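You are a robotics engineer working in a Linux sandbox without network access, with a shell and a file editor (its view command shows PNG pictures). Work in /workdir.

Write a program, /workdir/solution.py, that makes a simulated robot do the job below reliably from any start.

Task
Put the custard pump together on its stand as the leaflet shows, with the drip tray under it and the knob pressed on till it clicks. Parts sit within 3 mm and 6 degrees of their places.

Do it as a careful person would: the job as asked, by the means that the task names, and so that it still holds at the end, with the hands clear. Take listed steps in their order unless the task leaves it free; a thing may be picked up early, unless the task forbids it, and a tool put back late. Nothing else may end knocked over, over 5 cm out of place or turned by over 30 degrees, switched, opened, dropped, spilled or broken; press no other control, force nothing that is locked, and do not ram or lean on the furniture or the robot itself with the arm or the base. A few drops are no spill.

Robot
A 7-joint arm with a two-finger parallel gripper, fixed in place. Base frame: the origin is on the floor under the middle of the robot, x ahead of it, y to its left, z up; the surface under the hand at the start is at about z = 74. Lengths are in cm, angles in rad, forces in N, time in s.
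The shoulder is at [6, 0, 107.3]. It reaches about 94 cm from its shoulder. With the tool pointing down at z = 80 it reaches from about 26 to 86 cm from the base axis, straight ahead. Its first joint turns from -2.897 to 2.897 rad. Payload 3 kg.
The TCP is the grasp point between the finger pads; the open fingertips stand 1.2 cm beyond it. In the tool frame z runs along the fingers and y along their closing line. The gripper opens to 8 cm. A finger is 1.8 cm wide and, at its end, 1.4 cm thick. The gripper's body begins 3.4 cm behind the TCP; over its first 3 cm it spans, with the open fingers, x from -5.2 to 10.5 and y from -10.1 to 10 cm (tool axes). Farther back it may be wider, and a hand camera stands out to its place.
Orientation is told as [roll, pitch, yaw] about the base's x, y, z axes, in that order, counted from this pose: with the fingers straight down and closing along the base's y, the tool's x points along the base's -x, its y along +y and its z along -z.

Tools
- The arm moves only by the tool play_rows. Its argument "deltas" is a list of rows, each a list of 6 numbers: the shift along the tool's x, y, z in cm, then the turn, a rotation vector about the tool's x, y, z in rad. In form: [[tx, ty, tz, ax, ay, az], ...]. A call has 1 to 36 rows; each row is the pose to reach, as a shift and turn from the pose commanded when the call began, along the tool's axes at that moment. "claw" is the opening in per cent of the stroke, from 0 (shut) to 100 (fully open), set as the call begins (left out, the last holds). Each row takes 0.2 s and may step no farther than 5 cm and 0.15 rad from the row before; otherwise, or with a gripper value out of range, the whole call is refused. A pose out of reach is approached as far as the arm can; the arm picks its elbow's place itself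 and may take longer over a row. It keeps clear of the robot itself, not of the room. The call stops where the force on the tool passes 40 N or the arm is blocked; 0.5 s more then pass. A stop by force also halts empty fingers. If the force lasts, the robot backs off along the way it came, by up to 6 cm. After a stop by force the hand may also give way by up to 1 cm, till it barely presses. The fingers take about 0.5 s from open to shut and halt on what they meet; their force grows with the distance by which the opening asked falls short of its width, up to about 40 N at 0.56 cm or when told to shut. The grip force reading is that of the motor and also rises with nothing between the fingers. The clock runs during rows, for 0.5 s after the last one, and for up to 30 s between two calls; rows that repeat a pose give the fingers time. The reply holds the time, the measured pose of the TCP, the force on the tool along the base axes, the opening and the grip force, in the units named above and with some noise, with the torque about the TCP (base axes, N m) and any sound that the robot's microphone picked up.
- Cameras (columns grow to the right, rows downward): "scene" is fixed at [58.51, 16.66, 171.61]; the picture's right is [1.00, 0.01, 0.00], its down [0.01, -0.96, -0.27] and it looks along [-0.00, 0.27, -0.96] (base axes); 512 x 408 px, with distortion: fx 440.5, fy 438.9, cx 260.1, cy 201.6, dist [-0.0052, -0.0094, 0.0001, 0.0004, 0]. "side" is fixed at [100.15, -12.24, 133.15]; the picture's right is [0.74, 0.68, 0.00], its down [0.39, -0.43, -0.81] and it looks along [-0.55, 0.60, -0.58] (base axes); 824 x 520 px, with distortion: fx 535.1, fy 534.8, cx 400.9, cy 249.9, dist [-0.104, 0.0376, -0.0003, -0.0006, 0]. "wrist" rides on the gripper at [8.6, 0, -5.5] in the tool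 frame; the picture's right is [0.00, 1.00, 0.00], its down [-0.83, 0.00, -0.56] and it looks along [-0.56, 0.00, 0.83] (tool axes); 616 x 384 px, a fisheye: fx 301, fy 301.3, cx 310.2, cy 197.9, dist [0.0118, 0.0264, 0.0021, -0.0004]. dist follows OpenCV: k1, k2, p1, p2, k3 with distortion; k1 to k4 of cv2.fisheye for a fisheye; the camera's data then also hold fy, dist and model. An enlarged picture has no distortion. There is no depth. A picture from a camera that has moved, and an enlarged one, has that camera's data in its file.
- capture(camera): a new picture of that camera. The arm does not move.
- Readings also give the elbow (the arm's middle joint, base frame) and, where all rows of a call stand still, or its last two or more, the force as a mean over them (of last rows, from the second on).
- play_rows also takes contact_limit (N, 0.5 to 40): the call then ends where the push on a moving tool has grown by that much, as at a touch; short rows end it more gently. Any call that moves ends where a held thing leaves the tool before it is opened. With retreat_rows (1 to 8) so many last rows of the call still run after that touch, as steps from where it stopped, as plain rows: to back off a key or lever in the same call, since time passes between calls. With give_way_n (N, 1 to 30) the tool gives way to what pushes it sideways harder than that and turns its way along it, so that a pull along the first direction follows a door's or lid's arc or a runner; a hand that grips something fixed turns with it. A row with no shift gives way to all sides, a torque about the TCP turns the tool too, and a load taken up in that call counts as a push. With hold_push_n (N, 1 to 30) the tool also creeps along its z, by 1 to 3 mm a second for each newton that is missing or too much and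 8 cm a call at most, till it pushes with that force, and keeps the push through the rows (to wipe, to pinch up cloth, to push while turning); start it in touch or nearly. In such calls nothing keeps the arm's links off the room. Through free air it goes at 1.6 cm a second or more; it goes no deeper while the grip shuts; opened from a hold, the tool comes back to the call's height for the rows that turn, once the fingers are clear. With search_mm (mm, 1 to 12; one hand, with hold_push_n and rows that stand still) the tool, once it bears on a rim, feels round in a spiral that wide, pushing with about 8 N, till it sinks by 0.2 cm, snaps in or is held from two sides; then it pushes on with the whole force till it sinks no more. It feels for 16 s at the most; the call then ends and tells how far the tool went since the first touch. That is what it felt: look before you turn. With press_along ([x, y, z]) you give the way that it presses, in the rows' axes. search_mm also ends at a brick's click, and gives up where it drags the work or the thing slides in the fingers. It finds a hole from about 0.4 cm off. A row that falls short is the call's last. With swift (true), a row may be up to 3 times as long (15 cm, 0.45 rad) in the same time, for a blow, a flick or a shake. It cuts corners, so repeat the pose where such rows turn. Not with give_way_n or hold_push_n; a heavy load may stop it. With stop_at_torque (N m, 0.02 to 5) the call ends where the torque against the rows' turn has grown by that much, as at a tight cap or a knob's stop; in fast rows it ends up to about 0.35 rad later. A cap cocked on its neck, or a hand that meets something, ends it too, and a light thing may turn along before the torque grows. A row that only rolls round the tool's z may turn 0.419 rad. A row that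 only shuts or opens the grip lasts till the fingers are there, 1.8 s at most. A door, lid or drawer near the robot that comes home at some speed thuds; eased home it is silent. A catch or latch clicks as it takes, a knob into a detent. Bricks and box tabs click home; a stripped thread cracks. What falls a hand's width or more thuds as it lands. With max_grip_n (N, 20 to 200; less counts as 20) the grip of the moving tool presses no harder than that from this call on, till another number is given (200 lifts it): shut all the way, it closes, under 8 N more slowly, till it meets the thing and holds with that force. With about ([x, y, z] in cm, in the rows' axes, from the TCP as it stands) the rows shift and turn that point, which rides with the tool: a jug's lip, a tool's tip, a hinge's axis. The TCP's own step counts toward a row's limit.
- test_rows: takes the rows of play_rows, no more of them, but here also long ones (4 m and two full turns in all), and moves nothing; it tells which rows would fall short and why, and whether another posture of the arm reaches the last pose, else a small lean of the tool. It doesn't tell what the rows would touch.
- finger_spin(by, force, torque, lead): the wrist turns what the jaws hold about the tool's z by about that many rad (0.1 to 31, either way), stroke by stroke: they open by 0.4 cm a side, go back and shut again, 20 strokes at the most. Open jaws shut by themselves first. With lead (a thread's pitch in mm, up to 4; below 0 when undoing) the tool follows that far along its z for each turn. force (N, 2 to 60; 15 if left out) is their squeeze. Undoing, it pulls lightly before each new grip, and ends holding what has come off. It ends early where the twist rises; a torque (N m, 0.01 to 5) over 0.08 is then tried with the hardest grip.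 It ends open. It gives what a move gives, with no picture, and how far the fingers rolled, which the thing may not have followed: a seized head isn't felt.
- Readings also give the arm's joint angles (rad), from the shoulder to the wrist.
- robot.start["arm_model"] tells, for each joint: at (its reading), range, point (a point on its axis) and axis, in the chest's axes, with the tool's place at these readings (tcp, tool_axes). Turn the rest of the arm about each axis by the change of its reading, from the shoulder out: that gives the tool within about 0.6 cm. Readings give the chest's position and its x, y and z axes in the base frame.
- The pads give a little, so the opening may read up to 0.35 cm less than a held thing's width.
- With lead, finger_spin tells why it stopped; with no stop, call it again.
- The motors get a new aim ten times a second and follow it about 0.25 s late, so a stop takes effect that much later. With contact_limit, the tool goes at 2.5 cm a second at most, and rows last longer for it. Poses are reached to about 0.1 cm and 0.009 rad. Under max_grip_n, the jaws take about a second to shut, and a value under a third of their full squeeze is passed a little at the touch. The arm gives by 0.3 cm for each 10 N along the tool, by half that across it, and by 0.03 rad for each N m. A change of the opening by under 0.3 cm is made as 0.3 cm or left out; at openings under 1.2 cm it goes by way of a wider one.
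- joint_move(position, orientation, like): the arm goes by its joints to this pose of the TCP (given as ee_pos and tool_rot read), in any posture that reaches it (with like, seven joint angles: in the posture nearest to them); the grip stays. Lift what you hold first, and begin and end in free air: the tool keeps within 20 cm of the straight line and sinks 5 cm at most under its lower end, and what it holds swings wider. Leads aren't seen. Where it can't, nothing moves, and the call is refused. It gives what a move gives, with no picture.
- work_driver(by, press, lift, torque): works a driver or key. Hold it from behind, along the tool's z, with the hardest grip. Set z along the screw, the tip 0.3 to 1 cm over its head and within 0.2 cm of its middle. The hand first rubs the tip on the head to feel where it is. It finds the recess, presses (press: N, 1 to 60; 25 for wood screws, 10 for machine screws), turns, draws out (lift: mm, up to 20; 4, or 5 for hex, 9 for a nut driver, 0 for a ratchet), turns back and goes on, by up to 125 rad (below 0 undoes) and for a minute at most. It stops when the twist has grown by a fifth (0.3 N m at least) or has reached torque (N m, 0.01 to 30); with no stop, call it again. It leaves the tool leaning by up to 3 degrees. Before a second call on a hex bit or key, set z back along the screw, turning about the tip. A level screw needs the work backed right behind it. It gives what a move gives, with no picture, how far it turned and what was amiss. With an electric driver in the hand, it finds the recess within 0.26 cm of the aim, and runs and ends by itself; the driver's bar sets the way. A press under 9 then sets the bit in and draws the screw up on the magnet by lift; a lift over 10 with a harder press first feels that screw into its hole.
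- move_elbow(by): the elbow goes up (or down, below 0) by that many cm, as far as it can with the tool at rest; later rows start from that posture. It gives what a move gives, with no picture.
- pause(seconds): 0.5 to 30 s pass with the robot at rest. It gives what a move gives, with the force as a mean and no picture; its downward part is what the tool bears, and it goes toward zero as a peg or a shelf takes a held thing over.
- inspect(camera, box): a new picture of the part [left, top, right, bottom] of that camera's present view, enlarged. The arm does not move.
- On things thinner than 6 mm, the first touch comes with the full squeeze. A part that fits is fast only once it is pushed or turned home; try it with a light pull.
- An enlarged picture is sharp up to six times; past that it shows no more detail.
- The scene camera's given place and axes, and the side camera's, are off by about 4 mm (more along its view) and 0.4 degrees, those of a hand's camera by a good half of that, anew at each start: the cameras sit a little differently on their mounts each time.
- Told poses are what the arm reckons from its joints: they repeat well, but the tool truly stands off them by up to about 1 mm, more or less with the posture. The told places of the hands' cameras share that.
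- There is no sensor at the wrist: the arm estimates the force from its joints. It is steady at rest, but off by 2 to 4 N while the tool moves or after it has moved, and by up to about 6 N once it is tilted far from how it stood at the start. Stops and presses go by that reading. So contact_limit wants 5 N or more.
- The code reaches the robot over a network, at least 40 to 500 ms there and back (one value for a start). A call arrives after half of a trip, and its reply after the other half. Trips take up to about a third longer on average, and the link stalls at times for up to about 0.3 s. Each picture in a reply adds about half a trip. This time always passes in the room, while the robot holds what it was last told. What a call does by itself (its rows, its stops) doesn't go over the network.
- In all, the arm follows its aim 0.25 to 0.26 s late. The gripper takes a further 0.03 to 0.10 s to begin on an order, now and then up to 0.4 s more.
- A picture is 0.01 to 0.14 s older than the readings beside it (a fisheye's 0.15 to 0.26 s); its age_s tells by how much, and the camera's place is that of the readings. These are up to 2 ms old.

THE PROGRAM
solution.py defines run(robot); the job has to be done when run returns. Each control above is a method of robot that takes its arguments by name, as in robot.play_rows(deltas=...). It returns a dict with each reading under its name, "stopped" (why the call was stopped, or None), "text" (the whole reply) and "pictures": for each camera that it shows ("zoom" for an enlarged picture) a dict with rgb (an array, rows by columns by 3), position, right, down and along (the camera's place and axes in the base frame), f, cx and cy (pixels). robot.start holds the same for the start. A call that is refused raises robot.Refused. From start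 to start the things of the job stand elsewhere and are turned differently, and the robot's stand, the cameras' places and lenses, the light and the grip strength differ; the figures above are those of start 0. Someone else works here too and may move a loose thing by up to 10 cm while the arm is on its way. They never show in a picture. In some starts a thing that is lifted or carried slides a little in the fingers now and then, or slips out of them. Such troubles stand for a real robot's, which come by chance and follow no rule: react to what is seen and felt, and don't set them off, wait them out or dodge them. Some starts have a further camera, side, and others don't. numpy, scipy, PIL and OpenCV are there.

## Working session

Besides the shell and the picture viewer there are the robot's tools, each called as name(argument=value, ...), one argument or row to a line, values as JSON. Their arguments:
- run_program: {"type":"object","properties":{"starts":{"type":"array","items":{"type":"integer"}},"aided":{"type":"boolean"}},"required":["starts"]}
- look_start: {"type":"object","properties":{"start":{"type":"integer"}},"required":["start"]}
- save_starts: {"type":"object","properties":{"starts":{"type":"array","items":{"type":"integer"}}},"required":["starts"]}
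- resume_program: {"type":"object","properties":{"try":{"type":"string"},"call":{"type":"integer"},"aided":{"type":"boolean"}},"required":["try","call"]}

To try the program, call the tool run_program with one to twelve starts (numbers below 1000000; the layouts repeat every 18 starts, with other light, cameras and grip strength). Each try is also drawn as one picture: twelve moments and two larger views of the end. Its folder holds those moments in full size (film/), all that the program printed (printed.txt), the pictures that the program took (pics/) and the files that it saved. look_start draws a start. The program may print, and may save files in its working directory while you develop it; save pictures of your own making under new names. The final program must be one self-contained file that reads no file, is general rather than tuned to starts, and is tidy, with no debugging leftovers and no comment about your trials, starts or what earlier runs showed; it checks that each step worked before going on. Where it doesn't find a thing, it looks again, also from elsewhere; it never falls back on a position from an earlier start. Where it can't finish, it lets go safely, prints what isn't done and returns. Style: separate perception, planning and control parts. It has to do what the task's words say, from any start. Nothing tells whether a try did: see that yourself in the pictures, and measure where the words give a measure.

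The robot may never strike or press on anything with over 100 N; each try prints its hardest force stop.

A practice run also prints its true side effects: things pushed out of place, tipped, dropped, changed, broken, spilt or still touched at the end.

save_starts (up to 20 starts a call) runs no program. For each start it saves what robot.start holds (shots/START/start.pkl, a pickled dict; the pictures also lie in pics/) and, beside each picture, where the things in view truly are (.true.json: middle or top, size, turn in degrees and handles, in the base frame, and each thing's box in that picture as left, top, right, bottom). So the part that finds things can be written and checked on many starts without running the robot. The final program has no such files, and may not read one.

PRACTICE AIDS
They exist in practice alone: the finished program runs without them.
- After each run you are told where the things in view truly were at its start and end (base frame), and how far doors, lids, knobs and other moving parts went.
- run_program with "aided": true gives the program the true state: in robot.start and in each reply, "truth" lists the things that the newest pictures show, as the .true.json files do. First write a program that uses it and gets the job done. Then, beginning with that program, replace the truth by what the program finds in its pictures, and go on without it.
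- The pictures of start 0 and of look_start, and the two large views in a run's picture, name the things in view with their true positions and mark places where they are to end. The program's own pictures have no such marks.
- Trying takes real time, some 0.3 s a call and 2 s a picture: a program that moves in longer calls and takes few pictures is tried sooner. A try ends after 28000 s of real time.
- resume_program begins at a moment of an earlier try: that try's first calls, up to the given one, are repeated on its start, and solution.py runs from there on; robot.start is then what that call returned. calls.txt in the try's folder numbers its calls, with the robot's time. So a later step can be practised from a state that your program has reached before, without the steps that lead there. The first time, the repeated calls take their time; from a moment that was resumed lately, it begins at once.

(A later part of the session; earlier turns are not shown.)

```bash
cd /workdir && wc -l src/*.py && cat src/p_job.py
```

```text
    99 src/a_head.py
   225 src/b_shapes.py
   189 src/c_parts.py
   100 src/c_robot.py
   142 src/d_view.py
   112 src/e_fit.py
   141 src/f_find.py
   124 src/g_table.py
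   221 src/h_eyes.py
   228 src/i_scout.py
   445 src/k_plan.py
   117 src/m_arm.py
   236 src/p_job.py
  2379 total


# ======================================================================================
# Control: the job, step by step
# ======================================================================================

class Job:
    """Fits one part after another; after any trouble it frees the hand and looks again."""

    PATIENCE = 12
    TAMPING = {RING: 2.7, KNOB: 0.0}

    def __init__(self, robot):
        self.troubles = (Trouble, robot.Refused)
        self.arm = Arm(robot)
        self.scout = Scout(robot, self.arm)
        self.table = self.scout.table
        self.handled = None
        self.moves, self.setbacks = Counter(), Counter()

    def pick(self, kind, onward):
        """Takes a part in the way that suits what follows."""
        arm, table, self.handled = self.arm, self.table, kind
        choice = grasp(table, kind, onward)
        tools = planned(choice, f"the {kind.name} cannot be reached")
        hold, before = choice.load.hold, table.places[kind]
        arm.set_opening(hold.opening)
        arm.travel(table, tools[0])
        self.scout.look_at(kind)
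        place, on_pump = table.places[kind], table.on_pump(kind)
        turning = kind is TRAY or not is_upright(place)
        above, grip = (place @ inverse(before) if turning else pose((place - before)[:3, 3])) @ tools[[0, -1]]
        arm.move([blend(above, grip, 0.36)], 1.5)
        reached = arm.feel(grip) < 0.25
        if reached:
            arm.grip(hold.squeeze_to)
        if not reached or abs(arm.width - hold.width) > 0.3:
            arm.set_opening(max(hold.opening, arm.width + 0.4))
            arm.move([above], 1.5)
            raise Trouble(f"the fingers did not {'close on' if reached else 'get down to'} the {kind.name}")
        missed = inverse(arm.tool) @ grip
        missed = pose(missed[:3, 3] * [1, 0, 1], turn(turn_vector(missed) * [0, 1, 0]))
        end = max(ends(kind, table.places.pop(kind)), key=lambda end: end[:, 2] @ (grip @ choice.load.place)[:, 2])
        arm.load = Load(kind, hold, missed @ inverse(grip) @ end)
        self.scout.examined.discard(kind)
        self.scout.check_load()
        arm.move(way_out(table, arm.load, arm.aim, on_pump), 0.8)

    def let_go(self, place, height):
        """Opens the fingers and rises from a part that should now be at a place."""
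        load, self.arm.load = self.arm.load, None
        self.table.places[load.kind] = place
        self.arm.set_opening(max(load.hold.opening, self.arm.width + 0.4))
        self.arm.rise(height)

    def put_down(self, tools):
        arm = self.arm
        arm.travel(self.table, tools[0])
        arm.feel(shifted(tools[-1], (0.03 - SHORT) * UP), 0.3)
        self.let_go(arm.tool @ arm.load.place, LOOK_HEIGHT)

    def put_aside(self, kind, spot):
        arm, table, message = self.arm, self.table, f"the {kind.name} cannot be put down as it is held"
        self.pick(kind, lambda rest, load: way_down(rest, load, spot))
        arm.travel(table, planned(way_down(table, arm.load, spot), message)[0])
        self.scout.check_load()
        self.put_down(planned(way_down(table, arm.load, spot), message))
        if lean(spot) < 0.01:
            table.places[kind] = spot
            self.scout.look_at(kind)
        else:
            self.scout.survey(kind)

    def sight(self, kind):
        """Brings the held part near its seat, measures both and gives the way in."""
        arm, table = self.arm, self.table
        message = f"the {kind.name} cannot be put in as it is held"
        hover = planned(way_in(table, arm.load), message)[0]
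        if kind is TRAY:
            points = carry(table.places[STAND], skeleton(STAND.shape)[::8])
        else:
            points = np.array([carry(place, [2.0, 0, 0]) for place in spun(pose(table.mouth(kind)), 12)])
        arm.travel(table, sighting_pose(table, arm.load, arm.opening, hover, self.scout.eyes.hand_lens, points))
        self.scout.check_load()
        self.scout.measure_base(kind)
        return planned(way_in(table, arm.load), message)

    def slide_in(self, way):
        """Slides the tray between the rails; False if it had to be taken back."""
        arm = self.arm
        arm.travel(self.table, way[0])
        arm.move([shifted(way[1], 0.5 * UP)], 1.0)
        trim = (arm.aim - arm.tool)[:3, 3] * [1, 1, 0]
        across = self.table.places[STAND][:3, 0]
        for count, (before, tool) in enumerate(zip(way, way[1:]), 1):
            lowering = before[2, 3] > tool[2, 3] + 0.5
            for aside in (0, 0.25, -0.25, 0.5, -0.5) if lowering else (0,):
                if aside:
                    arm.move([shifted(tool, trim + aside * across + UP)], 0.8)
                if arm.feel(shifted(tool, trim + aside * across), 0.35) < (0.2 if lowering else 0.35):
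                    trim = trim + aside * across
                    break
            else:
                arm.move(way[:count][::-1], 1.0)
                return False
        return True

    def lower_in(self, kind, way):
        """Lowers a round part over or into its base; False if it had to be taken back."""
        arm, seat = self.arm, kind.seat
        aside = (self.table.mouth(kind) - self.table.seat(kind)[:3, 3]) * [1, 1, 0]
        over = shifted(way[-1], aside + (seat.travel - seat.drop) * UP)
        arm.travel(self.table, shifted(over, HOVER * UP))
        arm.move([shifted(over, 0.6 * UP)], 1.0)
        if kind is RING:
            arm.grip(RING_NEARLY_ROUND)
        trim = (arm.aim - arm.tool)[:3, 3] * [1, 1, 0]
        if arm.feel(shifted(over, trim - 0.7 * UP), 0.2) < 0.3:
            if kind is KNOB:
                arm.press_until_click()
                return True
            if arm.feel(shifted(way[-1], trim), 0.3) < 0.3:
                return True
        arm.grip(arm.load.hold.squeeze_to)
        arm.rise(over[2, 3] + HOVER - arm.aim[2, 3], 0.8)
        return False

    def tamp(self, kind):
        """Pushes a part the rest of its way with the fingertips."""
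        arm, opening = self.arm, self.TAMPING[kind]
        tools = planned(way_onto(self.table, kind, opening), f"the {kind.name} cannot be pushed home")
        arm.set_opening(opening)
        arm.travel(self.table, tools[0])
        arm.feel(tools[-1], 0.3)
        if kind is KNOB:
            arm.press_until_click()
        arm.move(tools[:1], 1.5)
        arm.set_opening(kind.hold.opening)

    def settle(self, kind):
        """Counts a part as fitted if it is seen to be home, or can be pushed there."""
        home = self.scout.seated(kind)
        if (kind is RING and not home and kind in self.table.places) or (kind is KNOB and home and not self.arm.clicked):
            self.tamp(kind)
            home = self.scout.seated(kind)
        if home and (kind is not KNOB or self.arm.clicked):
            self.table.fitted.append(kind)
            self.arm.clicked = False
        return kind in self.table.fitted

    def fit(self, kind):
        self.pick(kind, way_in)
        for _ in range(3):
            way = self.sight(kind)
            if self.slide_in(way) if kind is TRAY else self.lower_in(kind, way):
                self.let_go(self.table.seat(kind), LOOK_HEIGHT + kind.seat.travel * (kind.seat.onto == "plunger") / 2)
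                if not self.settle(kind):
                    raise Trouble(f"the {kind.name} is not home")
                return
        raise Trouble(f"the {kind.name} met something on its way in")

    def already_home(self, kind):
        """Looks whether a part that is on the pump, or nowhere to be seen, sits in its seat."""
        if kind in self.table.places and not self.table.on_pump(kind):
            return False
        seat = self.table.seat(kind)[:3, 3]
        for tool in viewing_poses(self.table.without(kind), kind, seat, self.arm.opening, self.scout.eyes.hand_lens):
            self.arm.travel(self.table, tool)
            if self.settle(kind):
                return True
        return False

    def advance(self):
        """Takes the next step."""
        kind = self.table.next_part()
        if not self.scout.calibrated:
            self.scout.calibrate()
            return
        self.handled = kind
        if self.already_home(kind):
            return
        if kind not in self.table.places:
            self.scout.survey(kind)
            if kind not in self.table.places:
                raise Impasse(f"the {kind.name} is nowhere to be seen")
        elif self.moves[kind] < self.PATIENCE and (move := preparation(self.table, kind)) is not None:
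            self.moves[kind] += 1
            self.put_aside(*move)
        else:
            self.fit(kind)

    def free_hand(self):
        """Puts down what the hand still holds, or notes where it was lost, and rises."""
        arm, table = self.arm, self.table
        if arm.holding():
            self.put_down(planned(way_to_rest(table, arm.load, arm.tool), "there is no room to put a part down"))
        elif arm.load is not None:
            self.let_go(upright(*(arm.tool @ arm.load.place)[:2, 3], table.level), 5)

    def assemble(self):
        self.scout.find_stand()
        unsure = True
        while len(self.table.fitted) < len(STEPS):
            try:
                if unsure:
                    self.free_hand()
                    self.scout.survey(self.handled)
                    unsure = False
                self.advance()
            except self.troubles as trouble:
                self.setbacks[self.table.next_part()] += 1
                if self.setbacks[self.table.next_part()] > self.PATIENCE:
                    raise Impasse(trouble) from trouble
                print(f"Looking again: {trouble}.")
                unsure = True

    def withdraw(self):
        """Leaves the hand empty and clear of everything."""
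        for _ in range(3):
            try:
                self.free_hand()
                self.arm.rise(6)
                return
            except self.troubles as trouble:
                print(f"While withdrawing: {trouble}.")


def run(robot):
    job = Job(robot)
    try:
        job.assemble()
    except (Impasse, *job.troubles) as reason:
        print(f"Stopping: {reason}.")
    job.withdraw()
    left = [kind.name for kind in STEPS if kind not in job.table.fitted]
    print(f"Not done: fitting the {', '.join(left)}." if left else "The pump is assembled and the knob has clicked.")
```

```bash
cd /workdir && cat src/m_arm.py
```

```text
# ======================================================================================
# Control: the arm and its gripper
# ======================================================================================

class Arm:
    """Moves the tool through poses given in the base frame."""

    ROW_TURN = 0.1
    ROWS = 28

    def __init__(self, robot):
        self.robot, self.opening, self.load, self.clicked = robot, STROKE, None, False
        self._note(robot.start)
        self.aim = self.tool

    def _note(self, reply):
        self.reply, self.width = reply, reply["gripper_width"]
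        self.tool = pose(reply["ee_pos"], Rotation.from_euler("xyz", reply["tool_rot"]).as_matrix() @ DOWNWARD)
        self.clicked |= any(line.startswith("heard") and ("snap" in line or "click" in line)
                            for line in reply["text"].splitlines())

    def holding(self):
        load = self.load
        return load is not None and not load.lost and self.width > max(0.5 * load.hold.width, 0.12) - 0.05

    def play(self, tools, **options):
        """Plays one row for each pose; tells whether the last was reached without a stop."""
        rows = [np.r_[step[:3, 3], turn_vector(step)].tolist() for step in inverse(self.aim) @ np.array(tools)]
        self._note(self.robot.play_rows(deltas=rows, **options))
        distance, angle = gap(tools[-1], self.tool)
        ended = self.reply["stopped"] or "out of reach" in self.reply["text"]
        self.aim = self.tool if ended else tools[-1]
        if self.load is not None and "left the tool" in (self.reply["stopped"] or ""):
            self.load.lost = True
            raise Trouble(f"the {self.load.kind.name} has slipped out of the fingers")
        return not ended and distance < 1.0 and angle < 0.06

    def follow(self, tools, stride=3.5, **options):
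        """Goes through the poses at `stride` a row, easing in and out; False if something stopped it."""
        tools = [self.aim, *tools]
        sizes = [max(distance / stride, angle / self.ROW_TURN, 1e-6) for distance, angle in map(gap, tools, tools[1:])]
        marks = np.r_[0, np.cumsum(sizes)]
        ends = np.linspace(0, marks[-1], int(marks[-1] / self.ROWS) + 2)
        for begin, end in zip(ends, ends[1:]):
            count = int(end - begin) + (3 if stride > 1 else 1)
            speeds = np.minimum(np.minimum(np.arange(1, count + 1), np.arange(count, 0, -1)), 3 if stride > 1 else 1)
            spots = np.interp(begin + (end - begin) * np.cumsum(speeds) / speeds.sum(), marks, np.arange(len(marks)))
            indices = np.minimum(np.int32(spots), len(tools) - 2)
            rows = [blend(tools[index], tools[index + 1], spot - index) for index, spot in zip(indices, spots)]
            if not self.play(rows + rows[-1:], **options):
                return False
        return True

    def move(self, tools, stride=3.5):
        if not self.follow(tools, stride):
            raise Trouble(f"the arm stopped on its way ({self.reply['stopped'] or 'out of reach'})")

    def feel(self, goal, stride=0.45, limit=7):
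        """Moves slowly toward a pose until it is there or held up; tells by how much it fell short."""
        way, short = unit((goal - self.aim)[:3, 3]), np.inf
        while True:
            unstopped = self.follow([goal], stride, contact_limit=limit)
            before, short = short, (goal - self.tool)[:3, 3] @ way
            if unstopped or short < 0.12 or before - short < 0.12:
                return short

    def press_until_click(self):
        """Presses down, harder each time, until a click has been heard."""
        for force in (20, 30, 36):
            if not self.clicked:
                self.follow([shifted(self.aim, -2.4 * UP)], 0.15, contact_limit=force)

    def rise(self, height, stride=1.5):
        self.move(within_reach([shifted(self.aim, height * UP)], min(0.8, Posture(self.aim[None]).spare[0])), stride)

    def set_opening(self, opening):
        self.opening = min(opening, STROKE)
        self.play([self.aim], claw=100 * self.opening / STROKE)

    def grip(self, opening):
        """Shuts the fingers; a soft part, which is not squeezed fully, gets time to spring back."""
        self.play([self.aim] * (6 if opening else 1), claw=100 * opening / STROKE)
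        self.opening = self.width

    def swing(self, tools):
        """Goes along the poses by the joints, in short moves that each end with the elbow on top."""
        joints = Posture(np.array([self.aim, *tools])).joints
        bent = np.r_[0, np.cumsum(np.abs(np.diff(joints[:, 1:6], axis=0)).max(axis=1))]
        stops = np.searchsorted(bent, np.linspace(0, bent[-1], int(bent[-1] / 0.45) + 2)[1:-1])
        drifted = [0] if abs(self.reply["joint angles"][2]) > 0.45 else []
        done = 0
        for index in [*drifted, *stops, len(tools)]:
            goal = tools[index - 1] if index else self.aim
            try:
                self._note(self.robot.joint_move(
                    position=goal[:3, 3].tolist(), like=joints[index].tolist(),
                    orientation=Rotation.from_matrix(goal[:3, :3] @ DOWNWARD).as_euler("xyz").tolist()))
                self.aim = self.tool
            except self.robot.Refused:
                self.move([*tools[done:index], goal])
            if self.reply["stopped"]:
                raise Trouble(f"the arm stopped on its way ({self.reply['stopped']})")
            done = index

    def travel(self, table, goal):
        """Goes to a pose by a clear route; with a load, smoothly all the way."""
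        up, across, down = route(table, self.aim, goal, self.opening, self.load)
        if self.load is not None or len(across) < 5:
            self.move([*up, *across, *down])
            return
        if len(up) > 1:
            self.move(up)
        self.swing(across)
        if len(down) > 1:
            self.move(down)
```

```bash
cd /workdir && cat src/i_scout.py src/g_table.py
```

```text
# ======================================================================================
# Perception: keeping the record of the table true
# ======================================================================================

class Search:
    """Leads to a missing part as (likeness, point), the points looked at so far and the best fit there."""

    def __init__(self, hints):
        self.hints, self.leads, self.tried, self.best = hints, list(hints), [], Match(None, 0.0)

    def add(self, leads):
        """Takes up the best of some leads; they count for less the farther they are from where the part was."""
        def weighed(likeness, point):
            away = min((np.linalg.norm(point - hint) for _, hint in self.hints), default=0.0)
            return likeness / (1 + (away / 18) ** 2), point

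        self.leads += sorted((weighed(*lead) for lead in leads), key=lambda lead: -lead[0])[:3]

    def next_point(self):
        fresh = [lead for lead in self.leads if all(np.linalg.norm(lead[1] - point) > 2.0 for point in self.tried)]
        if not fresh:
            return None
        self.tried.append(max(fresh, key=lambda lead: lead[0])[1])
        return self.tried[-1]


class Scout:
    """Takes the arm where the cameras can see, and writes what they show into the table's record."""

    def __init__(self, robot, arm):
        self.arm, self.eyes = arm, Eyes(robot, arm)
        self.table = Table(TABLE_LEVEL, {}, [], [])
        self.examined = set()
        self.calibrated = False

    def solids(self, without):
        """What may hide a thing from the hand camera."""
        load = self.arm.load
        held = [] if load is None or load.kind is without else [(load.kind.shape, self.arm.tool @ load.place)]
        return self.table.solids([without]) + held

    def find_stand(self):
        """Finds the stand and the leaflet behind it, if need be after turning the arm aside."""
        azimuth, radius, height, *rest = to_polar(self.arm.aim)
        for aside in (0, -0.5, 0.5):
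            if aside:
                self.arm.swing([from_polar([azimuth + aside, min(radius, 38), max(height, TABLE_LEVEL + 32), *rest])])
            for camera in self.eyes.fixed:
                lens = self.eyes.lens(camera)
                middle = lens.eye + lens.camera[:3, 2] * (TABLE_LEVEL - lens.eye[2]) / lens.camera[2, 2]
                place = self.eyes.find(camera, self.eyes.overview(camera, middle, 55, []), STAND)
                if place is not None:
                    leaflet = self.eyes.overview(camera, place[:3, 3], 48, []).find_leaflet(place[:3, 3])
                    self.table.places[STAND] = place
                    self.table.others.append((LEAFLET, leaflet.place))
                    return
        raise Impasse("the stand is not to be seen")

    def viewpoints(self):
        """Brings the arm to one place after another, and names the cameras to look with from each."""
        for tool in parking_poses(self.table, self.eyes.lens("scene").eye):
            self.arm.travel(self.table, tool)
            yield self.eyes.fixed
        for tool in lookouts(self.table):
            self.arm.travel(self.table, tool)
            yield ["wrist"]

    def survey(self, doubtful=None):
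        """Finds the loose parts. A doubtful one, or one that stands nowhere, is looked at closely."""
        table = self.table
        self.examined.discard(doubtful)
        found = {kind: place for kind, place in table.places.items() if kind is STAND or kind in table.fitted
                 or kind in self.examined or kind in STEPS and kind is not doubtful and table.on_pump(kind)}
        searches = {kind: Search(table.hints(kind)) for kind in STEPS if kind not in found}
        for count, cameras in enumerate(self.viewpoints()):
            if self.arm.opening < STROKE:
                self.arm.set_opening(STROKE)
            for camera in cameras:
                if any(kind not in found for kind in STEPS):
                    self.look_over(camera, found, searches, doubtful)
            for kind, search in searches.items():
                if kind not in found and (count or kind is doubtful) and self.follow_leads(kind, search):
                    found[kind] = table.places[kind] = search.best.place
                    self.examined.add(kind)
            if all(kind in found for kind in STEPS):
                break
        for kind, search in searches.items():
            if kind not in found and search.best.score > 0.75 * clear_score(kind):
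                found[kind] = search.best.place
                self.examined.add(kind)
        table.places = found
        table.note_ground()

    def look_over(self, camera, found, searches, doubtful):
        """Adds what stands in one camera's picture to the things found, and leads to the searches."""
        table = self.table
        solids = [(kind.shape, place) for kind, place in found.items() if kind is not RING]
        overview = self.eyes.overview(camera, table.centre(), 46, solids + table.others)
        for kind in FINDING_ORDER:
            if kind is HOLDER and len(table.others) == 1:
                self.note_tartlets(overview)
            if kind in found:
                continue
            place = self.eyes.find_in_holder(camera, found[HOLDER]) if kind is PLUNGER and HOLDER in found else None
            if place is not None:
                found[HOLDER] = place @ pose(-POCKET)
            else:
                place = self.eyes.find(camera, overview, kind, table.places.get(kind))
            if place is not None and kind is doubtful:
                searches[kind].leads.append((1.0, place[:3, 3]))
            elif place is not None:
                found[kind] = table.places[kind] = place
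                if kind is not RING:
                    overview.cover(kind.shape, place)
        for kind, search in searches.items():
            if kind not in found:
                strays = overview.strays(kind, Built(*solids), self.eyes.lens(camera) if camera in self.eyes.fixed else None)
                search.add([lead for lead in strays if table.may_hold(lead[1])])

    def note_tartlets(self, overview):
        for match in overview.find(TARTLET, 6):
            if match.score > TARTLET.look.least:
                self.table.others += [(TARTLET.shape, match.place), (UNDER_TARTLET, match.place)]
                overview.cover(TARTLET.shape, match.place)

    def follow_leads(self, kind, search):
        """Examines the two best leads; True once a fit leaves no doubt."""
        for _ in range(2):
            if (point := search.next_point()) is not None:
                search.best = best_of([search.best, self.examine(kind, point)])
            if search.best.score > clear_score(kind):
                return True
        return False

    def examine(self, kind, point):
        """Looks from two sides for a part that may rest in any way near a point."""
        table, views = self.table.without(kind), []
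        reach = np.linalg.norm(skeleton(kind.shape) - kind.rest.anchor * UP, axis=1).max() + 3
        for tool in viewing_poses(table, kind, point, self.arm.opening, self.eyes.hand_lens):
            self.arm.travel(table, tool)
            views.append(self.eyes.zoom("wrist", [point + UP], reach, table.solids()))
        return measure_fallen(views, kind, point, table.level) if views else Match(None, 0.0)

    def calibrate(self):
        """Finds the hand camera's mount from views of a big round part from several sides."""
        table = self.table
        plans = {kind: calibration_poses(table, kind) for kind in (LID, SIEVE) if kind in table.places}
        if not plans:
            raise Trouble("neither the lid nor the sieve is to be seen")
        kind = min(plans, key=lambda kind: sum(min(choice.cost, 20) for choice in plans[kind]))
        views, places = [], [table.places[kind]]
        for choice in plans[kind]:
            if choice.tools is not None:
                self.arm.travel(table, choice.tools[0])
                views.append(self.eyes.close("wrist", kind.shape, places[-1], 1.8, self.solids(kind)))
                match = locate(views[-1], kind.shape, places[-1:], 1.8, np.array([1, 1, 0.3, 0, 0, 0]))
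                if match.score < 0.2:
                    raise Trouble(f"the {kind.name} is not where it was")
                places.append(match.place)
        self.eyes.mounts["wrist"], place, disagreement = calibrate(views, kind.shape, places[1:], table.level)
        if disagreement > 0.25:
            self.eyes.mounts["wrist"] = np.eye(4)
            raise Trouble(f"the views of the {kind.name} do not agree")
        shift = (place - table.places[kind])[:3, 3]
        self.eyes.realign("scene", shift)
        table.shift(shift)
        self.calibrated = True

    def fit_resting(self, kind, span):
        place = self.table.places[kind]
        return measure_resting(self.eyes.close("wrist", kind.shape, place, span + 0.4, self.solids(kind)), kind, place, span)

    def look_at(self, kind):
        """Measures a loose part from where the hand is."""
        match = self.fit_resting(kind, 1.2)
        if match.score < clear_score(kind) * (0.5 if kind in self.examined else 1):
            raise Trouble(f"the {kind.name} is not as it was")
        self.table.places[kind] = match.place

    def measure_base(self, kind):
        """Measures what a part goes on. If that is not in its place, it no longer counts as fitted."""
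        table, base = self.table, self.table.base_of(kind)
        if base is PLUNGER:
            view = self.eyes.zoom("wrist", [table.mouth(kind), table.mouth(kind) - 4 * UP], 2.0, self.solids(base))
            match = measure_rod(view, table.places[base])
        else:
            match = self.fit_resting(base, 1.2 if base is STAND else 0.6)
        if match.score < 0.15:
            if base in table.fitted:
                del table.fitted[table.fitted.index(base):]
            raise Trouble(f"the {base.name} is not where it was")
        if base is STAND:
            table.move_stand(match.place)
        else:
            table.places[base] = match.place

    def check_load(self):
        """Makes sure that the part is in the hand, and notes where if it has slid."""
        load, tool = self.arm.load, self.arm.tool
        view = self.eyes.close("wrist", load.kind.shape, tool @ load.place, 1.5)
        load.lost = load.kind is RING and not ring_is_near(view, tool @ load.place)
        if not self.arm.holding():
            raise Trouble(f"the {load.kind.name} has slipped out of the fingers")
        match = measure_held(view, load, tool)
        seen = Match(inverse(tool) @ match.place, match.score)
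        if seen.score < (0.12 if load.seen is None else 0.45 * load.seen.score):
            raise Trouble(f"the {load.kind.name} is not in the fingers as it should be")
        if load.seen is None:
            load.seen = seen
        elif np.any(np.greater(gap(load.seen.place, seen.place), (0.15, 0.025))):
            load.place, load.seen = seen.place @ inverse(load.seen.place) @ load.place, seen

    def seated(self, kind):
        """Looks whether a part is home, and if so notes it there."""
        table, seat = self.table, self.table.seat(kind)
        if kind is SPRING:
            barrel = table.places[BARREL]
            home = spring_is_in(self.eyes.close("wrist", BARREL.shape, barrel, 1.0), barrel)
        else:
            match = measure_seated(self.eyes.close("wrist", kind.shape, seat, 1.5, self.solids(kind)), kind, seat)
            home = (match.score > 0.15 and np.linalg.norm((match.place - seat)[:3, 3]) < 0.3
                    and lean(match.place) < (0.16 if kind is PLUNGER else 0.06))
            seat = match.place if kind is PLUNGER else seat
        if home:
            table.places[kind] = seat
        return home


# ======================================================================================
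# What is known of the table
# ======================================================================================

@dataclass
class Load:
    """A part in the hand, with its pose in the tool's axes and how the hand camera last saw it there."""

    kind: Kind
    hold: Hold
    place: np.ndarray
    seen: Match = None
    lost: bool = False

    def shape(self):
        """The part's shape; a soft one is squashed between the pads."""
        if not self.hold.squeeze_to:
            return self.kind.shape
        squash = np.diag([1, self.hold.squeeze_to / 2 / self.kind.shape.radius, 1, 1])
        spin = pose(rotation=self.place[:3, :3])
        return Built((self.kind.shape, spin.T @ squash @ spin))

    def balls(self):
        points = carry(self.place, skeleton(self.kind.shape))
        return np.c_[points, np.full(len(points), 0.05)]


@dataclass
class Table:
    """The table's height, each thing's place, the parts fitted so far and what else stands there.

    `ground` is the outline round all that has stood there, and so lies within the table's top.
    """

    level: float
    places: dict
    fitted: list
    others: list
    ground: np.ndarray = None

    def solids(self, without=()):
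        return [(kind.shape, place) for kind, place in self.places.items() if kind not in without] + self.others

    def centre(self):
        return self.places[STAND][:3, 3]

    def loose(self):
        return [kind for kind in STEPS if kind in self.places and kind not in self.fitted]

    def next_part(self):
        return STEPS[len(self.fitted)]

    def on_pump(self, kind):
        offset = (self.places[kind] - self.seat(kind))[:3, 3]
        return np.hypot(*offset[:2]) < (8 if kind is TRAY else 3) and offset[2] > -1

    def underneath(self, kind):
        """The point that a part rests on, below its anchor."""
        place = self.places[kind]
        height = place[2, 3] if is_upright(place) else lowest(kind.shape, place)
        return np.r_[carry(place, kind.rest.anchor * UP)[:2], max(height, self.level)]

    def base_of(self, kind):
        """The kind that a part is put on or in."""
        return next(other for other in (STAND, *STEPS) if other.name == kind.seat.onto)

    def seat(self, kind):
        """The part's place in the finished pump."""
        stand, base = self.places[STAND], self.base_of(kind)
        if kind is TRAY:
            return stand @ pose((HOLE[0], HOLE[1], kind.seat.height))
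        x, y = self.places[base][:2, 3] if base in self.fitted else carry(stand, HOLE)[:2]
        return upright(x, y, stand[2, 3] + kind.seat.height)

    def mouth(self, kind):
        """The point at which a part meets the one that it goes on."""
        base = self.base_of(kind)
        place = self.places[base] @ pose(HOLE * [1, 1, 0] * (base is STAND))
        height = self.seat(kind)[2, 3] + kind.seat.travel
        return carry(place, UP * (height - place[2, 3]) / place[2, 2])

    def hints(self, kind):
        """Leads to a missing part, as (likeness, point): where it last was, and the pump if that was near."""
        if kind not in self.places:
            return []
        point, seat = self.underneath(kind), self.seat(kind)[:3, 3]
        near = np.hypot(*(point - seat)[:2]) < 7
        return [(0.3 + self.on_pump(kind), point)] + [(0.5, seat + rise * UP) for rise in (0, kind.seat.travel) if near]

    def at_step(self, kind):
        """The table as it will be when this part's turn has come."""
        earlier = list(STEPS[:STEPS.index(kind)])
        seats = {part: self.seat(part) for part in earlier if part not in self.fitted}
        return replace(self, places=self.places | seats, fitted=earlier)

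    def with_place(self, kind, place):
        return replace(self, places=self.places | {kind: place})

    def without(self, kind):
        return replace(self, places={other: place for other, place in self.places.items() if other is not kind})

    def note_ground(self):
        corners = np.vstack([carry(place, skeleton(shape)) for shape, place in self.solids()])
        feet = np.float32(corners[corners[:, 2] < self.level + 2.6, :2])
        self.ground = cv2.convexHull(feet if self.ground is None else np.vstack([feet, self.ground]))[:, 0]

    def may_hold(self, point):
        """Whether a part could have rolled to a point: near the other things, and not behind the leaflet."""
        across, behind, _ = carry(inverse(self.others[0][1]), point)
        near = self.ground is None or cv2.pointPolygonTest(self.ground, point[:2].tolist(), True) > -14
        return near and (behind < 2 or abs(across) > LEAFLET_SIZE[0] / 2)

    def shift(self, shift):
        self.level += shift[2]
        self.places = {kind: shifted(place, shift) for kind, place in self.places.items()}
        self.others = [(shape, shifted(place, shift)) for shape, place in self.others]

    def move_stand(self, place):
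        """The fitted parts go along with the stand."""
        motion = place @ inverse(self.places[STAND])
        for kind in (STAND, *self.fitted):
            self.places[kind] = motion @ self.places[kind]
```

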